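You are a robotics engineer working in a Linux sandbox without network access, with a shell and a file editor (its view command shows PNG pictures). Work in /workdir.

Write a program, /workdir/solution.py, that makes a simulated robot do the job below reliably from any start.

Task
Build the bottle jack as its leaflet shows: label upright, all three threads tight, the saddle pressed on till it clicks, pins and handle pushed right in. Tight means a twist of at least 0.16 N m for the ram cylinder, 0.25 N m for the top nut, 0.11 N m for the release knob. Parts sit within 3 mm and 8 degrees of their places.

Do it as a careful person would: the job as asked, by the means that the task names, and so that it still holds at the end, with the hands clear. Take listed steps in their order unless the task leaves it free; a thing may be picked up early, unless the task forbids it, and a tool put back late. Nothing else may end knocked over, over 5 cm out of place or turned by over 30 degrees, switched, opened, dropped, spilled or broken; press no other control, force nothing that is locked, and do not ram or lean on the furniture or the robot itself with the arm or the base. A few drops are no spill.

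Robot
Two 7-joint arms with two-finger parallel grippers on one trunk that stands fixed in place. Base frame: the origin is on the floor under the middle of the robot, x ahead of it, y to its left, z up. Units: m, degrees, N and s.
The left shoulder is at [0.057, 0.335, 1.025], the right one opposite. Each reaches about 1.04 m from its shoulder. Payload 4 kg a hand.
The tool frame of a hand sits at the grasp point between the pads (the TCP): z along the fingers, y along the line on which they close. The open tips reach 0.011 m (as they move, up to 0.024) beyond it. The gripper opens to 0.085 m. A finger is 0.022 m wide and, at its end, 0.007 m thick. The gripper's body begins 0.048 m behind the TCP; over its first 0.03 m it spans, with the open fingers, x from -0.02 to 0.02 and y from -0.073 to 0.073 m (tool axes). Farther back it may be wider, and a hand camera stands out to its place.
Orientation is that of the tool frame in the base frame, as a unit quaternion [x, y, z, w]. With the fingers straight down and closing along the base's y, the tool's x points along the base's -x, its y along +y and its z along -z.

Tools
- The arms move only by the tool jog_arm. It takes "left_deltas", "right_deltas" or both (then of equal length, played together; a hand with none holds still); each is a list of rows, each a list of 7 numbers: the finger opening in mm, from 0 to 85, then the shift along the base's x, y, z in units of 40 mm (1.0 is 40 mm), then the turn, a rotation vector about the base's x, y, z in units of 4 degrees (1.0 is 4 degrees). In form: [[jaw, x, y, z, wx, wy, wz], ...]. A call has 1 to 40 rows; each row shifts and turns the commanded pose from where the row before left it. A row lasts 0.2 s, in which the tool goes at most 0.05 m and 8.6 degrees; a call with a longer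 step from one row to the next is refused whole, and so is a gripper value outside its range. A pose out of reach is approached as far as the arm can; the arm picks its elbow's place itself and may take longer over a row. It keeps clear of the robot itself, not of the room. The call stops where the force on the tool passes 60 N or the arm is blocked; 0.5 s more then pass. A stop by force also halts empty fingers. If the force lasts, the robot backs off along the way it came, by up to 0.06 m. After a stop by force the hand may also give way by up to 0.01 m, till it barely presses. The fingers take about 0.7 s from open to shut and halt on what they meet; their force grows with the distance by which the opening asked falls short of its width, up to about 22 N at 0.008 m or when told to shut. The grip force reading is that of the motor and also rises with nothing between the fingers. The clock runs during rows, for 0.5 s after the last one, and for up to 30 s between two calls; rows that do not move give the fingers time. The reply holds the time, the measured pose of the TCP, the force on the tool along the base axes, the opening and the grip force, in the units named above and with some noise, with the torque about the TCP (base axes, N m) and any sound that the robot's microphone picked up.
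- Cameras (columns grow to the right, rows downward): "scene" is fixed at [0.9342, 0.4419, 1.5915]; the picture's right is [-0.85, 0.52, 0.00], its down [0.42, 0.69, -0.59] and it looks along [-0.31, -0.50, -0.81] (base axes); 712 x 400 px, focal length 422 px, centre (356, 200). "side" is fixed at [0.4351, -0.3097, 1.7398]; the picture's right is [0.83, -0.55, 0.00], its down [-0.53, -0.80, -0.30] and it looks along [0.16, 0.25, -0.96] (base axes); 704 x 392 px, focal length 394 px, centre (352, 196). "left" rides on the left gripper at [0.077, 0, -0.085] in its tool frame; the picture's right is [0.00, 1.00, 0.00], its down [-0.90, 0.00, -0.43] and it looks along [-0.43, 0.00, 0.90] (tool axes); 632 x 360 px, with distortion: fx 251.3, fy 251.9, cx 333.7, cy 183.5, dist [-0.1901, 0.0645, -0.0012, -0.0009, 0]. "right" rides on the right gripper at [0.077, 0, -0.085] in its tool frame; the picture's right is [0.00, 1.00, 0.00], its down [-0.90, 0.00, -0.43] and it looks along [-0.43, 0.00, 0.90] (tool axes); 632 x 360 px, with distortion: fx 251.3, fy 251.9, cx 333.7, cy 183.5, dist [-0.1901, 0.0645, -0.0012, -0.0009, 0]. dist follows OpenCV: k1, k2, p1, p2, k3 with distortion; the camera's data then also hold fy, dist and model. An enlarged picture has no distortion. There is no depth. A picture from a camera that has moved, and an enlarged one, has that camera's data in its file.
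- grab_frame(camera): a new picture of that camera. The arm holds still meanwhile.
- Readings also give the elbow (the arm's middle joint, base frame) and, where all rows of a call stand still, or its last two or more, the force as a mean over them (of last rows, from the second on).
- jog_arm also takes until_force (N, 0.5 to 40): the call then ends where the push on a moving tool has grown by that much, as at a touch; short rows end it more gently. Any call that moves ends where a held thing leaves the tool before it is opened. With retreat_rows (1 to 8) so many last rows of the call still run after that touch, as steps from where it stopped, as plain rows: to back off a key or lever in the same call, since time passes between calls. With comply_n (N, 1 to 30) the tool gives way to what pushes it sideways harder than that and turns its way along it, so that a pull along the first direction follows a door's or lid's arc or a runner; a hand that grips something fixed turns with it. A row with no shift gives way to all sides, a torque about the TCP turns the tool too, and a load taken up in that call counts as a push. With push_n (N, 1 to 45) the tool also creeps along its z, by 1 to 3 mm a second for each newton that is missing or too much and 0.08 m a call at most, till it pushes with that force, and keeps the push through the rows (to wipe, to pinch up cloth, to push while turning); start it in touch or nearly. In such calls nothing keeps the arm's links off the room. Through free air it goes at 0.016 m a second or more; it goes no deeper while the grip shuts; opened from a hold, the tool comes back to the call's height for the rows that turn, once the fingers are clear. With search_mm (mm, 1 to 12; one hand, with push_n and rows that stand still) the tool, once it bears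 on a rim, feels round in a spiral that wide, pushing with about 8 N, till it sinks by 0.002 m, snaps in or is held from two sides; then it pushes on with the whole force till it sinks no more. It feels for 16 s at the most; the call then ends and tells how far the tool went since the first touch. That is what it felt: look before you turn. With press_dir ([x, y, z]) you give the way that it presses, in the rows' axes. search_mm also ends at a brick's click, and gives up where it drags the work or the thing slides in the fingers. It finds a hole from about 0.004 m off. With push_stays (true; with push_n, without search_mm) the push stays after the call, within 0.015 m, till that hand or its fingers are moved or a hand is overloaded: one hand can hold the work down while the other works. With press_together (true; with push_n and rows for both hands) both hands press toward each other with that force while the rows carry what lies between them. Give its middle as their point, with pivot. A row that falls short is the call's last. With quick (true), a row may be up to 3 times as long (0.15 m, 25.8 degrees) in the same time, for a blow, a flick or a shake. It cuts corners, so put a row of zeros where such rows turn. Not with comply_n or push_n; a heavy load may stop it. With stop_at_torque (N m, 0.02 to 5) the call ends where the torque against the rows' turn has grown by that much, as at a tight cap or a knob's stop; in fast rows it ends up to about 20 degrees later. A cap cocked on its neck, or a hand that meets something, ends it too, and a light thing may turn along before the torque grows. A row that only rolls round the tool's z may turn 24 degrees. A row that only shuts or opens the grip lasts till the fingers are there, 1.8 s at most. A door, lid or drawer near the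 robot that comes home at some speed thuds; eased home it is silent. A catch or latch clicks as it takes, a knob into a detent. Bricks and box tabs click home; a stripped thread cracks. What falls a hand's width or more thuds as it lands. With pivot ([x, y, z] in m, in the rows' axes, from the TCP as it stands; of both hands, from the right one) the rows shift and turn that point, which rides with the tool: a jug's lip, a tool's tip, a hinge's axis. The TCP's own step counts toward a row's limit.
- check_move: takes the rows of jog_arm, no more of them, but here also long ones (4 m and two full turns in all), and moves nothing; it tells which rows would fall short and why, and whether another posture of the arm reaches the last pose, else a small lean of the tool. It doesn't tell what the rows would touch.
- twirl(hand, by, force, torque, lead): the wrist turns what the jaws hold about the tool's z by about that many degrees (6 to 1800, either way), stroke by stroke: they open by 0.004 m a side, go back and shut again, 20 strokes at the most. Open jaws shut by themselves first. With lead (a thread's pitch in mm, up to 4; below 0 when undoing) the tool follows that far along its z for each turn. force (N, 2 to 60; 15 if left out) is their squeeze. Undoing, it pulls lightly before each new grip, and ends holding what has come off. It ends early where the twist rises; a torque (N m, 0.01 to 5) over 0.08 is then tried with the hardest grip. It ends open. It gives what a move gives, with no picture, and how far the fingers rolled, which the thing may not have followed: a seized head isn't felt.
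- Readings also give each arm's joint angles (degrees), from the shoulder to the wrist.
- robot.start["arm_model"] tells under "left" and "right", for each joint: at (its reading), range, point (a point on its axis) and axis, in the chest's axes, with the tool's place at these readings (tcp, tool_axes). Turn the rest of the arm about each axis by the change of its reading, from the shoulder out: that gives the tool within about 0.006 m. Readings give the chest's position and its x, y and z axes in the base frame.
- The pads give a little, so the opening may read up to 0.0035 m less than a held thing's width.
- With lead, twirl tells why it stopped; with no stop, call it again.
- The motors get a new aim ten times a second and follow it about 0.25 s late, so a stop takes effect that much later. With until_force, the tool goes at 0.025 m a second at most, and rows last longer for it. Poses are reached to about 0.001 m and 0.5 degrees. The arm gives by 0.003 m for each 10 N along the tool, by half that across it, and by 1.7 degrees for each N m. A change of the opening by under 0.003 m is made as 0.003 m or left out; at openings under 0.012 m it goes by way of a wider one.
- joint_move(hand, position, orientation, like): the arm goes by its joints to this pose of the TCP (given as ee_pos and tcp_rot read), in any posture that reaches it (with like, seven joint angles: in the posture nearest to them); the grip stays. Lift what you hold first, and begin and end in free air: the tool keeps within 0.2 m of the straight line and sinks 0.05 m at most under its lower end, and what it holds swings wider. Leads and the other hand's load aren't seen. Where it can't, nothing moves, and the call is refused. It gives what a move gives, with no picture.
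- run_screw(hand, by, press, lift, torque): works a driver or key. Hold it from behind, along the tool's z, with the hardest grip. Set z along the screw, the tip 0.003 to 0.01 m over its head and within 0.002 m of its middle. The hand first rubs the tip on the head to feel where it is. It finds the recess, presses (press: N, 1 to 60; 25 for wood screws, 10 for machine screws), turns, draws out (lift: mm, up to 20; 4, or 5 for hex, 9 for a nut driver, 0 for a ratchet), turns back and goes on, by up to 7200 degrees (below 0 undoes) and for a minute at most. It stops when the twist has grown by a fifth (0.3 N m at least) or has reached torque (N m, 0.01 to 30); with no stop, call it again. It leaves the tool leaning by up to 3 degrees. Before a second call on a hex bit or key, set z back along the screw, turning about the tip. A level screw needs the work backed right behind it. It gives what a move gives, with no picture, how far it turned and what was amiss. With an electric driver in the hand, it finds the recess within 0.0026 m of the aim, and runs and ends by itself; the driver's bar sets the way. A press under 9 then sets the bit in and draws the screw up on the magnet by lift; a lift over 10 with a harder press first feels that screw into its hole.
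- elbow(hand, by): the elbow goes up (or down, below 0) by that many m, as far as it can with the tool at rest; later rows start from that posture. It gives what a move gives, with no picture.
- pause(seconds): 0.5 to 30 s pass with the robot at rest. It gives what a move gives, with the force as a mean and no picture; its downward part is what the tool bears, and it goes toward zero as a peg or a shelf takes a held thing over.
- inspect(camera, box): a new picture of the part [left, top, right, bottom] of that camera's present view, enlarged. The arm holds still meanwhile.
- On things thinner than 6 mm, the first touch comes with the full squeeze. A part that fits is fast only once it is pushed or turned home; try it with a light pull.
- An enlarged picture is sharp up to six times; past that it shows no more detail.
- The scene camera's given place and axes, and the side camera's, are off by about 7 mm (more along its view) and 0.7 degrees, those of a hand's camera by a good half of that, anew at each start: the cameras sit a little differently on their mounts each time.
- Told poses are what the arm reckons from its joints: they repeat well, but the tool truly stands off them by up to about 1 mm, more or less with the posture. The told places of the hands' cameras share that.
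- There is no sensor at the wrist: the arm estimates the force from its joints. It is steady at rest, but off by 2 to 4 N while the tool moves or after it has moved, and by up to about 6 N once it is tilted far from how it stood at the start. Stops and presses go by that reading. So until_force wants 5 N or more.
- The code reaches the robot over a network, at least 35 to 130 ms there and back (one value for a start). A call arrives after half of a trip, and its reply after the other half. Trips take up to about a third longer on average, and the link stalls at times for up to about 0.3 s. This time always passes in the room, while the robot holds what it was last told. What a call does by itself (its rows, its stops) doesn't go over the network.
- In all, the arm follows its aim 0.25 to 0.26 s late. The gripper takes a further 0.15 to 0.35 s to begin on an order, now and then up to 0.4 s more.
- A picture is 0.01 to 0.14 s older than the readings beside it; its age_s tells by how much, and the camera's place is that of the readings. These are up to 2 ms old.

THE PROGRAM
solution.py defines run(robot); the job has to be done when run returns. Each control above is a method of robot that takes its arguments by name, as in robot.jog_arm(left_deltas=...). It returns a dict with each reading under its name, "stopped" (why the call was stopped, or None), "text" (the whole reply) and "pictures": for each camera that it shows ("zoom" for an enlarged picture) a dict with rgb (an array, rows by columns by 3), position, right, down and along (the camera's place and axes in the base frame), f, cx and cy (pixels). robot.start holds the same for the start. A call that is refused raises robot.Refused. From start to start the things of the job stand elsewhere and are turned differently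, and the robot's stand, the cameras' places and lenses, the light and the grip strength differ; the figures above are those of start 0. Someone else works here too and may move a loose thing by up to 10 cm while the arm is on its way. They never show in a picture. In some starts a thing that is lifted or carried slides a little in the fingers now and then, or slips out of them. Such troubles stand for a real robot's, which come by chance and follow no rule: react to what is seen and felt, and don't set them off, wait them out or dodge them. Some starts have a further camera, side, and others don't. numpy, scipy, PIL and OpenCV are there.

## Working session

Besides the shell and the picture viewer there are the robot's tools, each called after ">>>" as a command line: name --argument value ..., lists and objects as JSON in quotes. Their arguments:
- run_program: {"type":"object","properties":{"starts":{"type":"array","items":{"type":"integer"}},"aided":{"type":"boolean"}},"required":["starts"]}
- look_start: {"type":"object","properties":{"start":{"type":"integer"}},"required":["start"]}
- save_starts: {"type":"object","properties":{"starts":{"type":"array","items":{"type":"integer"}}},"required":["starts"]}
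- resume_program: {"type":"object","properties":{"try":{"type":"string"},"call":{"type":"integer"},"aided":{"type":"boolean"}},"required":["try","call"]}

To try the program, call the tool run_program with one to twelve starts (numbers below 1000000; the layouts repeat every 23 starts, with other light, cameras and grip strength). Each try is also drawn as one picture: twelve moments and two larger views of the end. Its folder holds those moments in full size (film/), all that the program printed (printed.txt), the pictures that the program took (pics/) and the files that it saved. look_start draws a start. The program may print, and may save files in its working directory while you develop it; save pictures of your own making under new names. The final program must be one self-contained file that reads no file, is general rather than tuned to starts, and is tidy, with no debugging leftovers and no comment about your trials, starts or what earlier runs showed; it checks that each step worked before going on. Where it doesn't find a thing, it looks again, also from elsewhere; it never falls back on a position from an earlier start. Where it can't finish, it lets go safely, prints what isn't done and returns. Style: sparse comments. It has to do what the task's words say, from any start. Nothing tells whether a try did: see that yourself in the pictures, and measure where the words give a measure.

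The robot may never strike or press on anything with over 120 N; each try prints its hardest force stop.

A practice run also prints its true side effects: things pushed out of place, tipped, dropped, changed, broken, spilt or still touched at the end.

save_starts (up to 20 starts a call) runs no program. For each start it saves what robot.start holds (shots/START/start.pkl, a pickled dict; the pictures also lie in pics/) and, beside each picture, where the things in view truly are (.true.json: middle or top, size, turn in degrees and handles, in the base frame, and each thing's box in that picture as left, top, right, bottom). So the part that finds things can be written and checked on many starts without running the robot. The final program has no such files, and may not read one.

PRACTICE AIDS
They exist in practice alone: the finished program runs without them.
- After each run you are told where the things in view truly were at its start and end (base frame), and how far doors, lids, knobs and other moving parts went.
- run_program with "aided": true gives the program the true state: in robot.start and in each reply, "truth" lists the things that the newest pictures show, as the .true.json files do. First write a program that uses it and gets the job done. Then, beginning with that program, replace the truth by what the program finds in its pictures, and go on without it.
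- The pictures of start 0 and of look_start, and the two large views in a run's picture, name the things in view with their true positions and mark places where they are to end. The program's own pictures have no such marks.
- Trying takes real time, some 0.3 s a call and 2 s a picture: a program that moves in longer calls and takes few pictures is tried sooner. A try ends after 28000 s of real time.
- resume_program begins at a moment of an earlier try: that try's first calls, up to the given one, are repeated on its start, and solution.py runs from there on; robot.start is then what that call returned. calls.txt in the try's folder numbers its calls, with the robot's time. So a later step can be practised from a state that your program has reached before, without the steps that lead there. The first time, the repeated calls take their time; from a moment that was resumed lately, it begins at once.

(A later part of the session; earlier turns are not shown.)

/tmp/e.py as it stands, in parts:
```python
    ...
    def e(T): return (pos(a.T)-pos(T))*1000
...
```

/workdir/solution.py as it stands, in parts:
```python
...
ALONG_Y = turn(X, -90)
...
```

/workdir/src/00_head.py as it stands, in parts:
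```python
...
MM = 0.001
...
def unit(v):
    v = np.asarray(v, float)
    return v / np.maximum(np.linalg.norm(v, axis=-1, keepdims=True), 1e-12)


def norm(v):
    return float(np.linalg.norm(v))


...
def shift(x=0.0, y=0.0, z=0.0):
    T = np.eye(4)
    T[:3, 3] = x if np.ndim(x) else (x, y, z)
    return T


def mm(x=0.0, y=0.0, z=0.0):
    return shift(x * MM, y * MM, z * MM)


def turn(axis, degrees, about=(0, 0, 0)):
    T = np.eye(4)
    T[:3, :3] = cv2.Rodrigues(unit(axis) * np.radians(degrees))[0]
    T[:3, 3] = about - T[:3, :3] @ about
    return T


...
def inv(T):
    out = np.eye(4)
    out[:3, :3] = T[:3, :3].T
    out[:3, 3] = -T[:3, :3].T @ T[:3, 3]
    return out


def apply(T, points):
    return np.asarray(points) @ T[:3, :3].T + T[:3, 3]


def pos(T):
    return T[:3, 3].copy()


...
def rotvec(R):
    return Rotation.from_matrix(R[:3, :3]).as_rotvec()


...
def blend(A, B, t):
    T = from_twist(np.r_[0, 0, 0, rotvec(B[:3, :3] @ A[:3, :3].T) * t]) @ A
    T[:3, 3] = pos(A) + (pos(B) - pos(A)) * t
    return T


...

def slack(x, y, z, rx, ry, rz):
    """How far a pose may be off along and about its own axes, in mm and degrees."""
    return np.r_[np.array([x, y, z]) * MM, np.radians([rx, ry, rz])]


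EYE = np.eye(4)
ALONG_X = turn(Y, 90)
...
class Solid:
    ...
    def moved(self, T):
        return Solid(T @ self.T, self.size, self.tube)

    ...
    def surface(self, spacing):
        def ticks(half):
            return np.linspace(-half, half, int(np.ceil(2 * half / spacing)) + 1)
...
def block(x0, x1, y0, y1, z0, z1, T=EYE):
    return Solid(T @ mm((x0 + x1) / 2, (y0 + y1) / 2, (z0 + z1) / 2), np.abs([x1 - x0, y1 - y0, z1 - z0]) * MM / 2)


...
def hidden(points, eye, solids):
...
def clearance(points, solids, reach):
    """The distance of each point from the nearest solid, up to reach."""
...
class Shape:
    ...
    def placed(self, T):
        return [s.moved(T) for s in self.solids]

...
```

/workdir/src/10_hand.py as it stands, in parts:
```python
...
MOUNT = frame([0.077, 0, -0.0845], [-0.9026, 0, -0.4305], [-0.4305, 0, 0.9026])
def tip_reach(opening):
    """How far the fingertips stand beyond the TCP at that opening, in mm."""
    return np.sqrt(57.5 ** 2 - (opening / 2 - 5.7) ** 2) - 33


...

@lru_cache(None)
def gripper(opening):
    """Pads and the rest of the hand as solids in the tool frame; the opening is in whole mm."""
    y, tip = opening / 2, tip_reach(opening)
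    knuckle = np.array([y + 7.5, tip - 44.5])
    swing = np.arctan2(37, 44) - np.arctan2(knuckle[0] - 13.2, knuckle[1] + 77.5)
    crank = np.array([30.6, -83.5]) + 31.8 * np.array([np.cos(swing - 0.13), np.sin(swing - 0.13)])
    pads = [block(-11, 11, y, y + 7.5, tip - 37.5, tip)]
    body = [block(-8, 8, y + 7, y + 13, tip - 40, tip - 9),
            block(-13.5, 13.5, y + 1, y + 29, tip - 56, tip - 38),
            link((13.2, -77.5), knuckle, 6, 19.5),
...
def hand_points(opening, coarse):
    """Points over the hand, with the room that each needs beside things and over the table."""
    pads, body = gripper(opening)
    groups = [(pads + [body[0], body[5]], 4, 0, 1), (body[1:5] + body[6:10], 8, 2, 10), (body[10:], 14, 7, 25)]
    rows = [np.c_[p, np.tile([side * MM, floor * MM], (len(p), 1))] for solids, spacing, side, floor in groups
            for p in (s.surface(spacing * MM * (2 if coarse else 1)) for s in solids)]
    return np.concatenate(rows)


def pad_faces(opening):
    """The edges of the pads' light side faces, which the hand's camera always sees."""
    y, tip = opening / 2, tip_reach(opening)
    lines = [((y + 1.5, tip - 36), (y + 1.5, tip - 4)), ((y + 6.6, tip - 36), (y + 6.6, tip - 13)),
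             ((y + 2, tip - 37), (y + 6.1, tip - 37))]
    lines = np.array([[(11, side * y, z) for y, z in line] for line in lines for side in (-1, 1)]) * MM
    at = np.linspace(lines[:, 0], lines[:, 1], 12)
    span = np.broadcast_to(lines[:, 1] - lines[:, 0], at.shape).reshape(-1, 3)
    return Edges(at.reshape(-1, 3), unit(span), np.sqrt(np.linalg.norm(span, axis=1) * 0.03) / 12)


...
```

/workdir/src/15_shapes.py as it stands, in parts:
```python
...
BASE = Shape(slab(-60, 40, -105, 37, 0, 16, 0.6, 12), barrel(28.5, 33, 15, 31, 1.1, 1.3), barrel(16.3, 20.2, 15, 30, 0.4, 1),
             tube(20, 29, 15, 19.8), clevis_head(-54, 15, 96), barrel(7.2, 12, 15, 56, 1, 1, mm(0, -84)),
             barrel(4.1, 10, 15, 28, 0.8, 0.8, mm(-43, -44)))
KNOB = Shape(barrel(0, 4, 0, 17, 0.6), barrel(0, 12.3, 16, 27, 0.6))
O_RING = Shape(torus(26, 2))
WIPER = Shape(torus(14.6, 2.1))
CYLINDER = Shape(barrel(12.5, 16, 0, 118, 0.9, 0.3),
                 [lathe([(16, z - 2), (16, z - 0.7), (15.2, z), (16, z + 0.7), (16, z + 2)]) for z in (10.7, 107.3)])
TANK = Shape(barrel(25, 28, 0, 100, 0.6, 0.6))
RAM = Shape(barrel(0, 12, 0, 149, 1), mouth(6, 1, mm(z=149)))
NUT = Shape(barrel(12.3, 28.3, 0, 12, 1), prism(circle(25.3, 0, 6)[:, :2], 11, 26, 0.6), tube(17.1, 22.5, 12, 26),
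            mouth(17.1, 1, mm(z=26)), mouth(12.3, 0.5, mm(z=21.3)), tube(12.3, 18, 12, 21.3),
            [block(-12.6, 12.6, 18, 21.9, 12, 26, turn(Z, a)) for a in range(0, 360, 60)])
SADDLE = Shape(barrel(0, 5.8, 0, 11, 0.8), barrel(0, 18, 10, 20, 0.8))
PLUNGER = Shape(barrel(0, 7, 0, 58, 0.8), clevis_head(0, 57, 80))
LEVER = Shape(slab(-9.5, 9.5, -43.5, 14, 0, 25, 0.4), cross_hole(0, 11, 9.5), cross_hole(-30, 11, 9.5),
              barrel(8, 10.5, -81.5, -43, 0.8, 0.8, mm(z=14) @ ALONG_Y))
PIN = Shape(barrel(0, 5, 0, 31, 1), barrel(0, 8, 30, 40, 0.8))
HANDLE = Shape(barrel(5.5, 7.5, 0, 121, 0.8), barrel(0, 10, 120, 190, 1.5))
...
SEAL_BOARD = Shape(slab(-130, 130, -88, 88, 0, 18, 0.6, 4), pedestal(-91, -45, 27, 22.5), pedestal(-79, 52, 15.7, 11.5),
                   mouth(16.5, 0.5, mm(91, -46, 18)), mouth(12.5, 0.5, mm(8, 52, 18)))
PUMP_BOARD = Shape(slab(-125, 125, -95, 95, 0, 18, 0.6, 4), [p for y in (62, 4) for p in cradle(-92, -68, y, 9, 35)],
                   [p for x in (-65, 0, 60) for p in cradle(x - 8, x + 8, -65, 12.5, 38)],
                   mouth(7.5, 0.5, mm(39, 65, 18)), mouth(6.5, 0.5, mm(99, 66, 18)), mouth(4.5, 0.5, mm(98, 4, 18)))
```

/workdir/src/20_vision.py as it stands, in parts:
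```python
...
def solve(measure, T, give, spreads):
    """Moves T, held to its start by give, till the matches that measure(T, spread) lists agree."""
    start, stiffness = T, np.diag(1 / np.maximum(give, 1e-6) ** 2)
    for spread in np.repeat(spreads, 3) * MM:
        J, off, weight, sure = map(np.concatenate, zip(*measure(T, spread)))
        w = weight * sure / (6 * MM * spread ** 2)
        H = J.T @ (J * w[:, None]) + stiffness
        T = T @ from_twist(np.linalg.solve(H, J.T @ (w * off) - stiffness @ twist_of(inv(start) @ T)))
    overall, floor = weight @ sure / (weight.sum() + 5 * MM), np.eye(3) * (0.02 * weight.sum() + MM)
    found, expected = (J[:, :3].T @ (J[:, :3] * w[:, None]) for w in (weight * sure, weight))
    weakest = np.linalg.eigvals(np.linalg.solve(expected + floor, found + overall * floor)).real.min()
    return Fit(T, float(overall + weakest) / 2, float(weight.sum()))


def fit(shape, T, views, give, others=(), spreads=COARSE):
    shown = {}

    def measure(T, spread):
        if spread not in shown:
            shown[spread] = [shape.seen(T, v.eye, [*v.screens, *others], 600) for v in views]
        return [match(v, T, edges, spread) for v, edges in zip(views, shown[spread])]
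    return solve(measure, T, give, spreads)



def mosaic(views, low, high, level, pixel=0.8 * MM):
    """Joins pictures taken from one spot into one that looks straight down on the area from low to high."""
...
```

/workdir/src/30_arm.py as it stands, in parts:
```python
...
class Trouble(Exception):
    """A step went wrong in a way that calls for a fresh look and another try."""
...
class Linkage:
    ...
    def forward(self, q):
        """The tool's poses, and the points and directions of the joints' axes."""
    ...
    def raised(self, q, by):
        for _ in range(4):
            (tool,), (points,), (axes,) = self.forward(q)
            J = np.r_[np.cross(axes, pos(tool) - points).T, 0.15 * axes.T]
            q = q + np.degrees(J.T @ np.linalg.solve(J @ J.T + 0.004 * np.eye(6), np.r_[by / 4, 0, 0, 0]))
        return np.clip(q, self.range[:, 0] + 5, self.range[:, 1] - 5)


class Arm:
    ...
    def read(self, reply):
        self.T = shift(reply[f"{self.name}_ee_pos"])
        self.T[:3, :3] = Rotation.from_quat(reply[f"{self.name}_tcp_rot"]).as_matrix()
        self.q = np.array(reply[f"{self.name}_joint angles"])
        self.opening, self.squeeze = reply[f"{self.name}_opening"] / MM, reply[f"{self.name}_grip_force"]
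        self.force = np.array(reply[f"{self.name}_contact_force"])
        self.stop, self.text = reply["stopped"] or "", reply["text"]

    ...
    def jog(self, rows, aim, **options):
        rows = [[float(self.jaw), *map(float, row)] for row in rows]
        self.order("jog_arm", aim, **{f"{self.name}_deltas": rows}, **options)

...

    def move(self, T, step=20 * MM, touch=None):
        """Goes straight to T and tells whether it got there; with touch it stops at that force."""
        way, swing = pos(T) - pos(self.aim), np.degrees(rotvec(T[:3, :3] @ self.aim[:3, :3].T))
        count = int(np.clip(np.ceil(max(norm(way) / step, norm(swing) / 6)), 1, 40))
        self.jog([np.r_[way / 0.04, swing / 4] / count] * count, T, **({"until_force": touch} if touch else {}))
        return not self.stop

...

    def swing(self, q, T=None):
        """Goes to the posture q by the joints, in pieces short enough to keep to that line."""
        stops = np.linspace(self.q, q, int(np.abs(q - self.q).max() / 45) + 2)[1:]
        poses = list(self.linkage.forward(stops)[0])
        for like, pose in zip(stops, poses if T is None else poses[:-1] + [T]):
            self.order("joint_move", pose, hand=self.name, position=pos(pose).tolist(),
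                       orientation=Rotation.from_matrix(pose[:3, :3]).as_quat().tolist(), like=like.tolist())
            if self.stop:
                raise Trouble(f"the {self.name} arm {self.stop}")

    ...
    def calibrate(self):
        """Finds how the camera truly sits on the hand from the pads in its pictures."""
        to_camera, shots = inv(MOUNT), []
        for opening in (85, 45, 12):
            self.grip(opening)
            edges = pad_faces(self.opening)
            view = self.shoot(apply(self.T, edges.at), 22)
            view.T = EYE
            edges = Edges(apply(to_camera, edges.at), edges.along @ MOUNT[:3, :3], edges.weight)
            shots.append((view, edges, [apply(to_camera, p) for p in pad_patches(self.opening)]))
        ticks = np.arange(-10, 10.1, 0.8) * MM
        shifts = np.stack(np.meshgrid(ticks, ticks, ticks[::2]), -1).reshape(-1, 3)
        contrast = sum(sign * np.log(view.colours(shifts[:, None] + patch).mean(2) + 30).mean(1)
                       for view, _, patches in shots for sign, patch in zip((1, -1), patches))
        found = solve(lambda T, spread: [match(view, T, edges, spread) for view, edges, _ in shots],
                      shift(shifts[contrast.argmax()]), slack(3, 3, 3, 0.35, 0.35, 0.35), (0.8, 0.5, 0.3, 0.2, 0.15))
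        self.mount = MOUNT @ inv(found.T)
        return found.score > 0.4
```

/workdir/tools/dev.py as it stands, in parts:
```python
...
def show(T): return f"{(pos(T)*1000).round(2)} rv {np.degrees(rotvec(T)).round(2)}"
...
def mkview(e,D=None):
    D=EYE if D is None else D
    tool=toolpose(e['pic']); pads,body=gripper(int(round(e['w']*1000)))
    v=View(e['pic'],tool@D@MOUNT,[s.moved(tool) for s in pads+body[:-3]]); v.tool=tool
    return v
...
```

View /tmp/m.png

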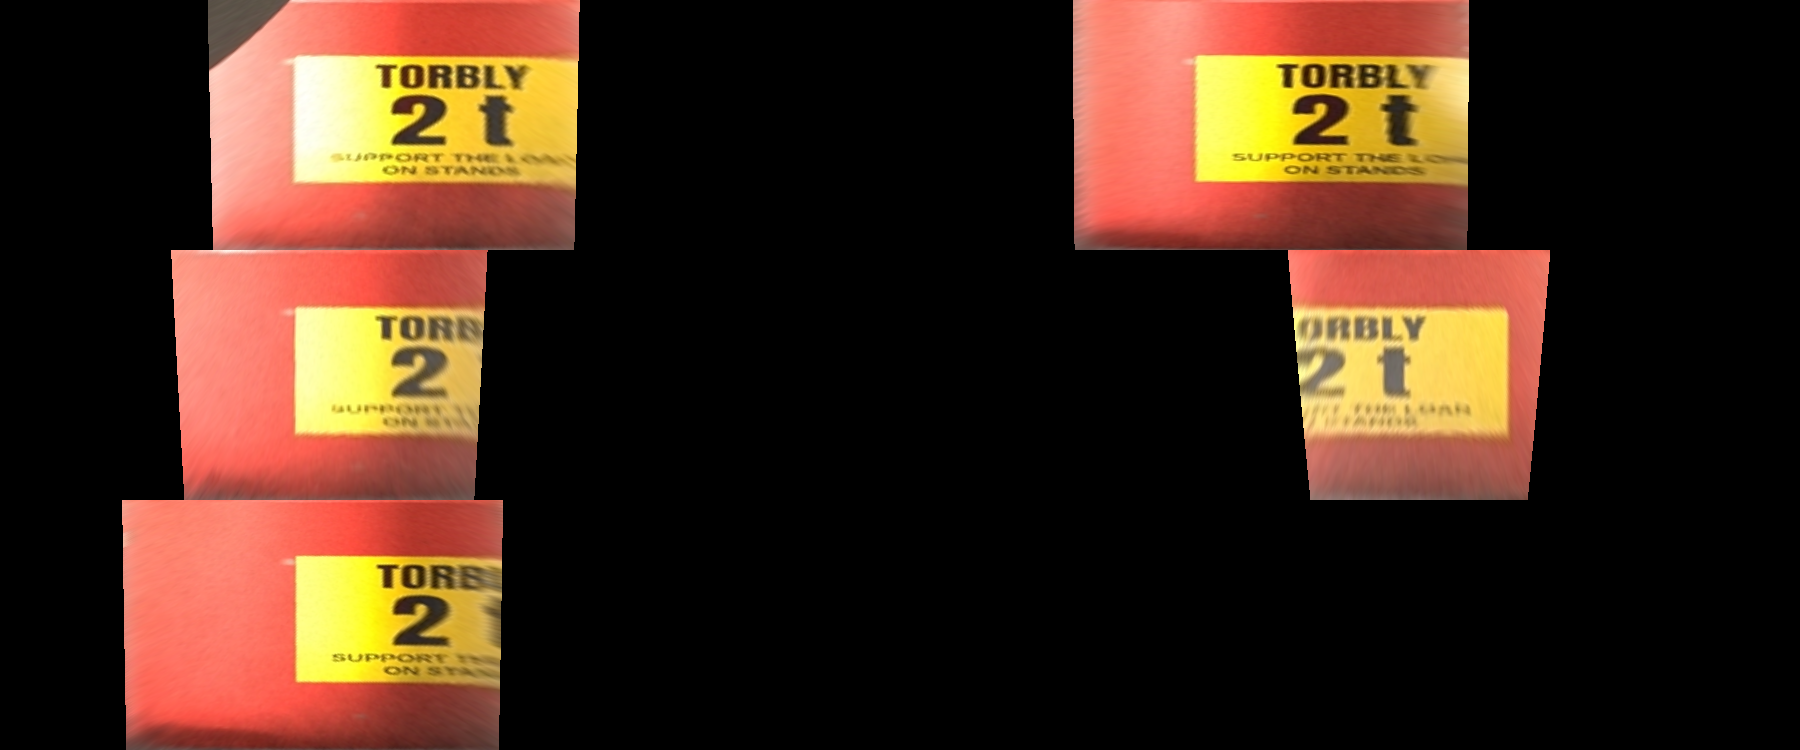

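```bash
cd /workdir; python3 - <<'E'
import re
p='src/00_head.py'; s=open(p).read()
s=s.replace('''def slack(x, y, z, rx, ry, rz):
    """How far a pose may be off along and about its own axes, in mm and degrees."""
    return np.r_[np.array([x, y, z]) * MM, np.radians([rx, ry, rz])]
''','''def adjoint(T):
    R = T[:3, :3]
    return np.block([[R, np.cross(pos(T), R.T).T], [0 * R, R]])


def slack(F, along, about):
    """Weighs a small motion by how far, in mm and degrees, it may go along and about the axes of F."""
    return adjoint(inv(F)) / np.r_[np.ones(3) * along * MM, np.ones(3) * np.radians(about)][:, None]
''')
open(p,'w').write(s)
p='src/20_vision.py'; s=open(p).read()
s=s.replace("start, stiffness = T, np.diag(1 / np.maximum(give, 1e-6) ** 2)","start, spring = T, give @ adjoint(T)\n    stiffness = spring.T @ spring")
s=s.replace("    return solve(measure, T, give, spreads)\n\n\n\n","    return solve(measure, T, give, spreads)\n\n\n")
open(p,'w').write(s)
p='src/30_arm.py'; s=open(p).read()
a=s.index("    def move(self, T, step"); b=s.index("    def swing(self")
s=s[:a]+'''    def glide(self, legs, touch=10):
        """Goes straight through the poses, each at its own mm a row, and tells whether nothing stopped it."""
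        rows, last = [], self.aim
        for T, step in legs:
            way, swing = pos(T) - pos(last), np.degrees(rotvec(T[:3, :3] @ last[:3, :3].T))
            count = int(np.ceil(max(norm(way) / (step * MM), norm(swing) / 5, 0.1)))
            rows += [(np.r_[way / 0.04, swing / 4] / count, blend(last, T, (k + 1) / count)) for k in range(count)]
            last = T
        for k in range(0, len(rows), 40):
            steps, poses = zip(*rows[k:k + 40])
            self.jog(steps, poses[-1], **({"until_force": touch} if touch else {}))
            if self.stop:
                return False
        return True

    def move(self, T, step=10, touch=None):
        return self.glide([(T, step)], touch)

'''+s[b:]
s=s.replace("ticks = np.arange(-10, 10.1, 0.8) * MM\n        shifts = np.stack(np.meshgrid(ticks, ticks, ticks[::2]), -1)","ticks = np.arange(-12, 12.1, 0.8) * MM\n        shifts = np.stack(np.meshgrid(ticks, ticks, ticks[::2] * 1.4), -1)")
s=s.replace("slack(3, 3, 3, 0.35, 0.35, 0.35)","slack(EYE, 4, 0.35)")
open(p,'w').write(s)
E
cat > /tmp/a.py <<'E'
import sys; sys.path.insert(0,'tools')
from dev import *
import json
log=pickle.load(open('runs/007_start14/log.pkl','rb')); D=pickle.load(open('/tmp/D14.pkl','rb'))
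tr=[t for f in glob.glob('shots/14/pics/*.true.json') for t in json.load(open(f))['things']]
b=[t for t in tr if t['name']=='jack parts board' and t['centre'][1]<0][0]; print(b)
B=shift(*b['centre'][:2],0.74)@turn(Z,b['yaw']+90)
vs=[mkview(e,D[e['hand']]) for e in log if e['tag']=='board2']
f=fit(PUMP_BOARD,B,vs,slack(B,(3,3,.3),(.1,.1,2))); B=f.T; print(f.score,show(B))
for name,sh,S in (('handle',HANDLE,mm(-95,-65,38)@ALONG_X),('pins',PIN,mm(-63,62,35)@turn(Y,-90)),('pins',PIN,mm(-63,4,35)@turn(Y,-90)),('plunger',PLUNGER,mm(39,65,6))):
    vs=[mkview(e,D[e['hand']]) for e in log if e['tag']==name]
    for a in (-4,0,4):
        T=B@turn(Y,a,apply(S,sh.centre))@S
        f=fit(sh,T,vs,slack(shift(apply(T,sh.centre)),3,3),PUMP_BOARD.placed(B)); L=inv(B)@f.T; print(name,a,round(f.score,2),pos(L)*1000,L[:3,2],apply(L,sh.centre)*1000)
E
python3 /tmp/a.py
```

```text
{'name': 'jack parts board', 'centre': [0.534, -0.292, 0.759], 'size': [0.19, 0.25, 0.038], 'yaw': -92.0, 'tilt': 0, 'foot_top_z': [0.74, 0.778], 'box': [418, 142, 497, 248]}
0.6182616812036292 [ 534.14 -291.69  740.41] rv [-0.02 -0.03 -2.04]
handle -4 0.57 [-95.047 -63.935  37.645] [ 1.    -0.005 -0.005] [ -0.05  -64.407  37.181]
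handle 0 0.57 [-94.902 -63.768  38.057] [ 1.    -0.006 -0.008] [  0.093 -64.356  37.306]
handle 4 0.57 [-94.889 -63.747  38.107] [ 1.    -0.006 -0.008] [  0.105 -64.35   37.323]
pins -4 0.59 [-63.375  61.729  34.04 ] [-1.     0.001  0.012] [-83.374  61.751  34.272]
pins 0 0.59 [-63.38   61.75   33.959] [-1.     0.     0.015] [-83.378  61.755  34.253]
pins 4 0.59 [-63.389  61.764  33.89 ] [-1.    -0.     0.018] [-83.386  61.754  34.246]
pins -4 0.54 [-63.447   3.794  33.824] [-1.     0.002  0.016] [-83.444   3.828  34.14 ]
pins 0 0.54 [-63.471   3.801  33.762] [-1.     0.001  0.02 ] [-83.467   3.821  34.159]
pins 4 0.54 [-63.469   3.804  33.701] [-1.     0.001  0.023] [-83.464   3.817  34.153]
plunger -4 0.56 [37.49  65.217  5.572] [0.008 0.006 1.   ] [37.803 65.473 45.57 ]
plunger 0 0.56 [37.323 65.187  5.564] [0.01  0.007 1.   ] [37.733 65.458 45.561]
plunger 4 0.56 [37.134 65.126  5.558] [0.013 0.008 1.   ] [37.652 65.432 45.553]
```

```bash
cd /workdir; cat > src/40_parts.py <<'E'


# ---------------------------------------------------------------- the parts, their places and the ways to hold them

TABLE = 0.74
ROUND = range(0, 360, 15)
TILTS = range(-165, 181, 15)
Hold = namedtuple("Hold", "T width gap spot cost")


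def pinches(width, length, F, spins=(0,), offsets=(0,), bites=(3, 6, 10), sides=(-5, 0, 5), tilts=TILTS, gap=12, toll=0):
    """Ways to pinch a strip along F's z axis; the fingertips go past the aim by bite, tilted about the closing axis."""
    tip, found = tip_reach(width), []
    strip = np.outer(np.linspace(-0.5, 0.5, 61) * length * MM, Z)
    for spin, offset, bite, side, tilt in product(spins, offsets, bites, sides, tilts):
        T = mm(z=offset) @ turn(Z, spin) @ turn(Y, 180 - tilt) @ mm(side, 0, bite - tip)
        x, _, z = apply(inv(T), strip).T / MM
        on = (abs(x) < 9) & (z < tip - 1) & (z > tip - 36)
        if on.mean() * length > 3.5:
            found.append(Hold(F @ T, width, gap, apply(F, strip[on].mean(0)), toll + 5 / (on.mean() * length) + abs(side) / 20))
    return found


def ring_pinches(width):
    return [hold for bite, toll in ((9, -1), (7, -0.4), (5, 0.8))
            for hold in pinches(width, 4, mm(z=2), bites=(bite,), sides=(-4, 0, 4), tilts=range(-30, 31, 10), toll=toll)]


def pokes(top, tilts):
    """Ways to set the shut fingertips, or their front edge, on the trailing end of a part."""
    return [Hold(mm(z=top) @ turn(Y, 180 - tilt) @ mm(-11 * np.sign(tilt), 0, -tip_reach(0)), 0, 0, Z * top * MM, 0)
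            for tilt in tilts]


def twists(width, tips, gap=10):
    return [Hold(mm(z=tips + tip_reach(width)) @ turn(Y, 180), width, gap, Z * tips * MM, 0)]


def suits(shape, hold):
    """Whether the part keeps out of the fingers' way and off the rest of the hand."""
    points = apply(inv(hold.T), shape.hull)
    x, y, z = points.T / MM
    beside = abs(y) - hold.width / 2
    in_way = (abs(x) < 12) & (beside > 0.9) & (beside < hold.gap / 2 + 7.5) & (z < tip_reach(hold.width))
    at_palm = (abs(x) < 32) & (z < -46)
    return not (in_way | at_palm).any() and clearance(points, gripper(round(hold.width))[1], 2 * MM).min() > 0.6 * MM


class Grips:
    """A set of holds, each of which may be taken at any of these spins about the part's z axis."""

    def __init__(self, holds, spins=ROUND):
        self.holds = holds
        self.tools = np.array([turn(Z, a) for a in spins])[:, None] @ np.array([hold.T for hold in holds])
        self.spots = np.array([apply(turn(Z, a), [hold.spot for hold in holds]) for a in spins])
        self.costs = np.array([hold.cost for hold in holds])
        self.corners = np.array([hand_corners(round(hold.width)) for hold in holds])


class Thing:
    """Something on the bench. Its rests are the ways that it can lie, each with the span of yaws that look different."""

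    def __init__(self, name, shape, rests, tints=(GREY,), seat=None):
        self.name, self.shape, self.tints, self.seat = name, shape, tints, seat
        self.rests = [(self.grounded(R), span) for R, span in rests]
        self.T, self.lost, self.level, self.misses = None, True, TABLE, []

    def grounded(self, R):
        x, y, _ = apply(R, self.shape.centre)
        return shift(-x, -y, -apply(R, self.shape.hull)[:, 2].min()) @ R

    @property
    def centre(self):
        return apply(self.T, self.shape.centre)

    @property
    def solids(self):
        return [] if self.T is None else self.shape.placed(self.T)


class Part(Thing):
    """A part of the jack. It goes down its z axis to goal, a pose on the base, and meets the part named into
    entry mm before that; it is let go at one of shorts mm before it. It balances at the point middle."""

    def __init__(self, name, shape, rests, holds, goal, entry, shorts=(0,), into="base", spins=ROUND, clear=0,
                 middle=None, overhang=25, soft=False, **known):
        super().__init__(name, shape, rests, **known)
        self.holds, self.spins, self.goal, self.into, self.soft = holds, spins, goal, into, soft
        self.entry, self.clear, self.shorts, self.overhang = entry, max(entry, clear), shorts, overhang
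        self.middle = shape.centre if middle is None else np.array(middle) * MM
        self.fitted, self.either_end = False, False

    @cached_property
    def grips(self):
        return Grips([hold for hold in self.holds() if suits(self.shape, hold)], self.spins)

    def reversed(self):
        return self.T @ turn(Y, 180, self.shape.centre)


def tipped(*degrees):
    return [(turn(Y, d), 360 if d % 180 else 0) for d in degrees]


def pin(name, seat, y):
    return Part(name, PIN, tipped(84.5, 180), lambda: pinches(16, 9, mm(z=35), offsets=(0, 3, 6), bites=(4, 6, 9)),
                mm(20.5, y, 85) @ turn(Y, -90), 30, (4, 8), middle=(0, 0, 24), tints=(YELLOW, GREY),
                seat=("pump board", mm(-63, seat, 34.6) @ turn(Y, -90)))


def catalogue():
    """The boards, the base and the parts in the order of the leaflet."""
    flat, wood = [(EYE, 360)], (YELLOW, RED)
    lever_rests = flat + [(R, 360) for R in (turn(Y, 90), turn(Y, -90), turn(Y, 180), turn(X, 90), turn(X, -90))]
    return [
        Thing("seal board", SEAL_BOARD, flat, wood),
        Thing("pump board", PUMP_BOARD, flat, wood),
        Thing("base", BASE, flat, (RED,)),
        Part("release knob", KNOB, tipped(0, 62, 90, 180), lambda: pinches(25, 10, mm(z=21.5)),
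             mm(-43, -44, 17.5), 10.5, (3,), middle=(0, 0, 20), seat=("pump board", mm(98, 4, 6.5))),
        Part("O-ring", O_RING, tipped(0), lambda: ring_pinches(55.2),
             mm(z=19.8), 20, (19.7,), soft=True, tints=None, seat=("seal board", mm(-91, -45, 27))),
        Part("ram cylinder", CYLINDER, tipped(90, 0),
             lambda: pinches(31.8, 112, mm(z=59), offsets=(0, 12, 24, 48), bites=(6, 10, 18), sides=(0,)),
             mm(z=16), 14, (4.5,), overhang=18, seat=("seal board", mm(91, -46, 6))),
        Part("oil tank", TANK, tipped(0, 90, 180),
             lambda: pinches(55.6, 98, mm(z=50), ROUND, (0, 25, 42), (10,), (0,), range(-135, 136, 15), gap=16),
             mm(z=23), 8, spins=(0,), clear=111, tints=(RED, YELLOW), seat=("seal board", mm(88, 42, 18))),
        Part("ram", RAM, tipped(0, 90, 180),
             lambda: pinches(24, 146, mm(z=74.5), offsets=(0, 15, 52, 62), bites=(5, 10), sides=(0,)),
             mm(z=16), 118, (0, 45), "ram cylinder", overhang=15, tints=(GREY, YELLOW), seat=("seal board", mm(8, 52, 6))),
        Part("top nut", NUT, [(EYE, 60), (turn(Y, 180), 0), *tipped(90)],
             lambda: pinches(44, 13, mm(z=19.5)) + pinches(56.4, 10, mm(z=6), (0, 15, 30, 45), toll=0.4),
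             mm(z=123), 42, (4,), "ram", range(0, 360, 60), seat=("seal board", mm(2, -40, 18))),
        Part("wiper ring", WIPER, tipped(0), lambda: ring_pinches(32.7),
             mm(z=144.9), 20, (12.5,), "ram", soft=True, tints=None, seat=("seal board", mm(-79, 52, 27))),
        Part("saddle", SADDLE, tipped(0, 40, 90, 180), lambda: pinches(36, 9, mm(z=15), bites=(1.5, 3, 6)),
             mm(z=155), 10, (1,), "ram", middle=(0, 0, 14), seat=("pump board", mm(99, 66, 8))),
        Part("plunger", PLUNGER, [(EYE, 180), (turn(Y, 180), 180), (turn(Y, 90), 360), (turn(X, 87), 360)],
             lambda: pinches(12, 22, mm(z=68), (90,), (0, 4)) + pinches(20, 20, mm(z=67.5), (0,), (0, 4), toll=0.5),
             mm(0, -84, 16), 40, (0, 22), spins=(0, 180), middle=(0, 0, 46), seat=("pump board", mm(38, 65, 6) @ turn(Z, 0))),
        Part("lever", LEVER, lever_rests,
             lambda: pinches(19, 56, mm(0, -15, 14) @ ALONG_Y, (90, 270), (-19, -9, 4, 18), (4, 8), (0,))
             + pinches(25, 56, mm(0, -15, 12.5) @ ALONG_Y, (0, 180), (-19, -9, 4, 18), (4,), (0,), toll=0.5),
             mm(0, -54, 74), 22, spins=(0,), middle=(0, -27, 14), seat=("pump board", mm(-24.5, 32, 18) @ turn(Z, 0) @ mm(0, 33))),
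        pin("post pin", 62, -54),
        pin("plunger pin", 4, -84),
        Part("handle", HANDLE, tipped(88.7),
             lambda: pinches(15, 118, mm(z=60), offsets=(5, 20, 35, 45), bites=(5, 8), sides=(0,), tilts=range(-135, 136, 15)),
             mm(0, -97.3, 88) @ turn(X, 90), 38.2, into="lever", overhang=35, tints=(RED, GREY),
             seat=("pump board", mm(-95, -64.5, 37.5) @ ALONG_X))]


def room(base):
    """What stands round the work: the leaflet on its easel, the walls and the things at the far end of the bench."""
    return [block(0, 150, -310, 115, -20, 300, base @ mm(205) @ turn(Y, 22)), block(-260, 430, 380, 480, -10, 28, base),
            block(-260, 430, 480, 700, -10, 300, base), block(430, 600, -700, 700, -700, 1500, base),
            block(-700, 600, -700, -544, -700, 1500, base)]
E
python3 - <<'E'
p='/workdir/src/10_hand.py'; s=open(p).read()
s=s.replace('''def pad_faces(opening):''','''@lru_cache(None)
def hand_corners(opening):
    """The corners of the pads, the knuckles and the camera, with the room that each needs over the table."""
    pads, body = gripper(opening)
    groups = [(pads, 1.7), ([body[1], body[3], body[6], body[8]], 8), (body[-2:], 15)]
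    signs = np.array(list(product((-1, 1), repeat=3)))
    return np.concatenate([np.c_[apply(s.T, signs * s.size), np.full(8, floor * MM)] for solids, floor in groups for s in solids])


def pad_faces(opening):''')
s=s.replace('''    """Points over the hand, with the room that each needs beside things and over the table."""
    pads, body = gripper(opening)
    groups = [(pads + [body[0], body[5]], 4, 0, 1), (body[1:5] + body[6:10], 8, 2, 10), (body[10:], 14, 7, 25)]
    rows = [np.c_[p, np.tile([side * MM, floor * MM], (len(p), 1))] for solids, spacing, side, floor in groups
            for p in (s.surface(spacing * MM * (2 if coarse else 1)) for s in solids)]
    return np.concatenate(rows)''','''    """Points over the hand, each with the room that it needs."""
    pads, body = gripper(opening)
    groups = [(pads + [body[0], body[5]], 4, 0.8), (body[1:5] + body[6:10], 8, 3), (body[10:], 14, 8)]
    return np.concatenate([np.c_[p, np.full(len(p), margin * MM)] for solids, spacing, margin in groups
                           for p in (s.surface(spacing * MM * (2 if coarse else 1)) for s in solids)])''')
open(p,'w').write(s)
E
cat > src/50_plan.py <<'E'


# ---------------------------------------------------------------- planning

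BACK = 40
HOVER = 12
Stance = namedtuple("Stance", "cost arm hold tool look postures")


def gaps(points, poses, solids, reach):
    """For each pose of the tool, how much room these points have to spare."""
    world = points[:, :3] @ poses[:, :3, :3].transpose(0, 2, 1) + poses[:, None, :3, 3]
    return (clearance(world, solids, reach + points[:, 3].max()) - points[:, 3]).min(1)


class Site:
    """A pose T at which to take hold of a part or let go of it, over a top at level, with the way out for the part.
    The target of a site on the jack is the point that the hand's camera has to see past the part."""

    def __init__(self, part, T, out, level, solids, toll=0.0, target=None, grips=None, sweep=0):
        self.part, self.T, self.out, self.level, self.solids, self.toll = part, T, out, level, solids, toll
        self.target, self.grips, self.sweep = target, grips or part.grips, sweep
        self.estimates, self.stances = {}, {}

    def estimate(self, arm):
        """The cost of each hold at each spin, going by tilt, reach, balance and the top alone."""
        if arm not in self.estimates:
            grips, linkage = self.grips, arm.linkage
            tools = self.T @ grips.tools
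            tilt = np.degrees(np.arccos(np.clip(-tools[..., 2, 2], -1, 1)))
            wrist = linkage.wrist(tools)
            reach = np.max([np.linalg.norm(wrist + way, axis=-1) for way in (0, self.out, -BACK * MM * tools[..., :3, 2])], 0)
            lever = ((grips.spots - self.part.middle) @ self.T[:3, :3].T * np.cross(tools[..., :3, 1], Z)).sum(-1)
            lever = np.abs(lever) / (self.part.overhang * MM) * self.out.any()
            cost = grips.costs + (tilt / 55) ** 2 + (np.maximum(reach - 0.68, 0) / 0.04) ** 2 + lever ** 2
            if self.target is not None:
                cost += 2 * np.maximum(tools[..., :3, 0] @ self.T[:3, 2], 0)
            ok = (tilt < 76) & (np.abs(tools[..., 2, 1]) < 0.15) & (lever < 1.5)
            ok &= (reach < linkage.FARTHEST) & (np.linalg.norm(wrist, axis=-1) > linkage.NEAREST)
            corners, up = grips.corners[np.nonzero(ok)[1]], tools[ok][:, None, 2]
            ok[ok] = ((corners[..., :3] * up[..., :3]).sum(-1) + up[..., 3] - corners[..., 3]).min(1, initial=9) > self.level
            self.estimates[arm] = np.where(ok, cost, np.inf).astype(np.float32)
        return self.estimates[arm]

    def stance(self, arm, index):
        """The best way for that arm to take that hold here, with all obstacles and its joints' limits weighed."""
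        if (arm, index) not in self.stances:
            costs, best = self.estimate(arm)[:, index], Stance(np.inf, *[None] * 5)
            for spin in np.argsort(costs):
                if costs[spin] + 0.3 >= best.cost:
                    break
                found = self.weigh(arm, self.grips.holds[index], self.T @ self.grips.tools[spin, index], costs[spin])
                best = found if found and found.cost < best.cost else best
            self.stances[arm, index] = best
        return self.stances[arm, index]

    def weigh(self, arm, hold, tool, cost):
        near = [tool @ turn(Z, a) for a in np.linspace(0, self.sweep, 1 + abs(self.sweep) // 15)]
        near += [tool @ mm(z=-d) for d in (BACK / 2, BACK)]
        points = hand_points(round(hold.width + hold.gap), False)
        spare = gaps(points, np.array(near), self.solids, 6 * MM).min()
        if spare < 0:
            return None
        look = self.lookout(hold, tool)
        away = [shift(self.out * k) @ tool for k in (0.5, 1)] + [look]
        if gaps(hand_points(round(hold.width), True), np.array(away), self.solids, MM).min() < 0:
            return None
        postures, strain = arm.linkage.postures(np.array([near[-1], *near[:-2], *away]))
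        if len(postures):
            bones = arm.linkage.bones(arm.linkage.forward(postures[:, 1])[1])
            free = np.minimum(clearance(bones, self.solids, 0.1), bones[..., 2] - TABLE).min(1) > 0.07
            postures, strain = postures[free], strain[free]
        if not len(postures) or arm.linkage.reach(look) > arm.linkage.FARTHEST:
            return None
        high = points[apply(tool, points[:, :3])[:, 2] > self.level + 9 * MM]
        crowding = max(1 - gaps(high, tool[None], self.solids, 6 * MM)[0] / (6 * MM), 0)
        return Stance(cost + crowding + strain.min() / 2, arm, hold, tool, look, postures[strain < strain.min() + 0.7])

    def lookout(self, hold, tool):
        """Where the hand waits with the part: at the end of the way out, or beside it so that the target shows."""
        hover = shift(self.out) @ tool
        if self.target is None:
            return hover
        axis = self.T[:3, 2]
        aside = unit(np.cross(axis, np.cross(axis, tool[:3, 0])))
        screens = [s.moved(hover) for s in gripper(round(hold.width))[0]] + self.part.shape.placed(shift(self.out) @ self.T)
        offsets = np.outer((0, 12, 24, 36), aside) * MM
        seen = ~hidden(self.target - offsets - aside * 3 * MM, pos(hover @ MOUNT), screens)
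        return shift(offsets[seen.argmax()]) @ hover

    def best(self, arms):
        """The best stance here over all holds."""
        choices = sorted((cost, k, index) for k, arm in enumerate(arms) for index, cost in enumerate(self.estimate(arm).min(0)))
        best = Stance(np.inf, *[None] * 5)
        for cost, k, index in choices:
            if cost + 0.3 >= best.cost:
                break
            best = min(best, self.stance(arms[k], index), key=lambda stance: stance.cost)
        return best


Move = namedtuple("Move", "total start end pick place")


def first_move(starts, stops, goals, arms):
    """The first move of the cheapest chain of up to three that takes a part from a start over stops to a goal."""
    sites = starts + stops + goals
    costs = np.array([[site.estimate(arm).min(0) + 0.5 for arm in arms] for site in sites])
    shape, costs = costs.shape[1:], costs.reshape(len(sites), -1)
    tolls, known = np.array([site.toll for site in sites]), set()
    for _ in range(2500):
        at, legs, ends = np.where(np.arange(len(sites)) < len(starts), tolls, np.inf), [], []
        for _ in range(3 if stops else 1):
            taken = at[:, None] + costs
            given = taken.min(0) + costs
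            at = given.min(1) + tolls
            legs.append((taken.argmin(0), given.argmin(1)))
            ends.append(at[-len(goals):].copy())
            at[:len(starts)] = at[-len(goals):] = np.inf
        last, goal = np.unravel_index(np.argmin(ends), np.shape(ends))
        if ends[last][goal] == np.inf:
            return None
        site, chain = len(sites) - len(goals) + goal, []
        for came, holds in legs[last::-1]:
            chain += [(site, holds[site]), (came[holds[site]], holds[site])]
            site = chain[-1][0]

        def stance(site, hold):
            k, index = np.unravel_index(hold, shape)
            return sites[site].stance(arms[k], index)
        fresh = [link for link in [chain[0], *chain[:0:-1]] if link not in known]
        if not fresh:
            return Move(ends[last][goal], sites[chain[-1][0]], sites[chain[-2][0]], stance(*chain[-1]), stance(*chain[-2]))
        known.add(fresh[0])
        costs[fresh[0]] = stance(*fresh[0]).cost
    return None


def find_route(arm, targets, solids):
    """Postures that take the arm, and what it holds, to one of the target postures clear of everything."""
    linkage, points = arm.linkage, hand_points(round(arm.opening), True)
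    if arm.load:
        points = np.r_[points, np.c_[apply(arm.held, arm.load.shape.hull[::3]), 0 * arm.load.shape.hull[::3, 0]]]
    solids = solids + [block(-700, 700, -900, 900, -100, 0, shift(0.9, 0, TABLE))]
    targets = sorted(targets, key=lambda q: np.abs(q - arm.q).max() + np.abs(q - arm.q).sum() / 3)

    def passes(a, b, ends, spare):
        tools, joints, _ = linkage.forward(np.linspace(a, b, int(np.abs(b - a).max() / 2.5) + 2))
        gone = np.abs(tools[:, None] - ends)[..., :3, :].max(2) @ (0.04, 0.04, 0.04, 1)
        need = np.minimum((spare + 0.2 * gone).min(1), 25 * MM)
        bones = linkage.bones(joints)
        return ((linkage.reach(tools) < 0.733).all() and (bones[:, -1, 0] > 0.12).all()
                and clearance(bones, solids, 0.1).min() > 0.06 and (gaps(points, tools, solids, 25 * MM) >= need).all())

    def lifted(q, rise):
        inward = -unit(linkage.wrist(linkage.forward(q)[0][0]) * (1, 1, 0))
        return linkage.raised(q, Z * rise + inward * rise / 3)

    rng = np.random.default_rng(0)
    rises = [(0, 0), (0.06, 0), (0, 0.06), (0.06, 0.06), (0.12, 0.06), (0.06, 0.12), (0.14, 0.14), (0.22, 0.22)]
    for k, (first, second) in enumerate(rises + list(rng.uniform(0.03, 0.25, (40, 2)))):
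        for q in targets[:3]:
            ends = linkage.forward([arm.q, q])[0]
            spare = np.minimum(gaps(points, ends, solids, 25 * MM) * 0.7, 25 * MM) - MM
            vias = [lifted(end, rise) for end, rise in ((arm.q, first), (q, second)) if rise]
            if k >= len(rises):
                vias.insert(1, lifted(np.mean(vias, axis=0) + rng.normal(0, 12, 7), 0.1))
            if all(passes(a, b, ends, spare) for a, b in zip([arm.q, *vias], [*vias, q])):
                return [*vias, q]
    raise Trouble(f"there is no clear way for the {arm.name} arm")
E
cat > /tmp/a.py <<'E'
import sys; sys.path.insert(0,'tools')
from dev import *
import time
for p in catalogue()[3:]:
    t=time.time(); print(p.name,len(p.holds()),len(p.grips.holds),f'{time.time()-t:.1f}s')
import json
for k in range(20):
    tr={(t['name'],tuple(t['centre'])):t for f in glob.glob(f'shots/{k}/pics/*.true.json') for t in json.load(open(f))['things']}.values()
    b=[t for t in tr if t['name']=='jack parts board' and t['size'][2]>0.035][0]; B=shift(*b['centre'][:2],0.74)@turn(Z,b['yaw']+90)
    print(k,[(t['name'],(apply(inv(B),t['centre'])*1000).round().tolist(),t['yaw']-b['yaw']) for t in tr if t['name'] in('pump lever','pump plunger') and t['centre'][2]>0.76])
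    if k>6: break
E
python3 /tmp/a.py
```

```text
release knob 216 216 0.1s
O-ring 63 63 0.0s
ram cylinder 288 193 0.1s
oil tank 1368 1152 0.5s
ram 192 132 0.1s
top nut 1080 894 0.3s
wiper ring 63 63 0.0s
saddle 216 216 0.1s
plunger 864 592 0.2s
lever 576 414 0.2s
post pin 597 597 0.2s
plunger pin 597 597 0.2s
handle 152 104 0.0sTraceback (most recent call last):
  File "/tmp/a.py", line 9, in <module>
    b=[t for t in tr if t['name']=='jack parts board' and t['size'][2]>0.035][0]; B=shift(*b['centre'][:2],0.74)@turn(Z,b['yaw']+90)
      ~~~~~~~~~~~~~~~~~~~~~~~~~~~~~~~~~~~~~~~~~~~~~~~~~~~~~~~~~~~~~~~~~~~~~~~^^^
IndexError: list index out of range
```

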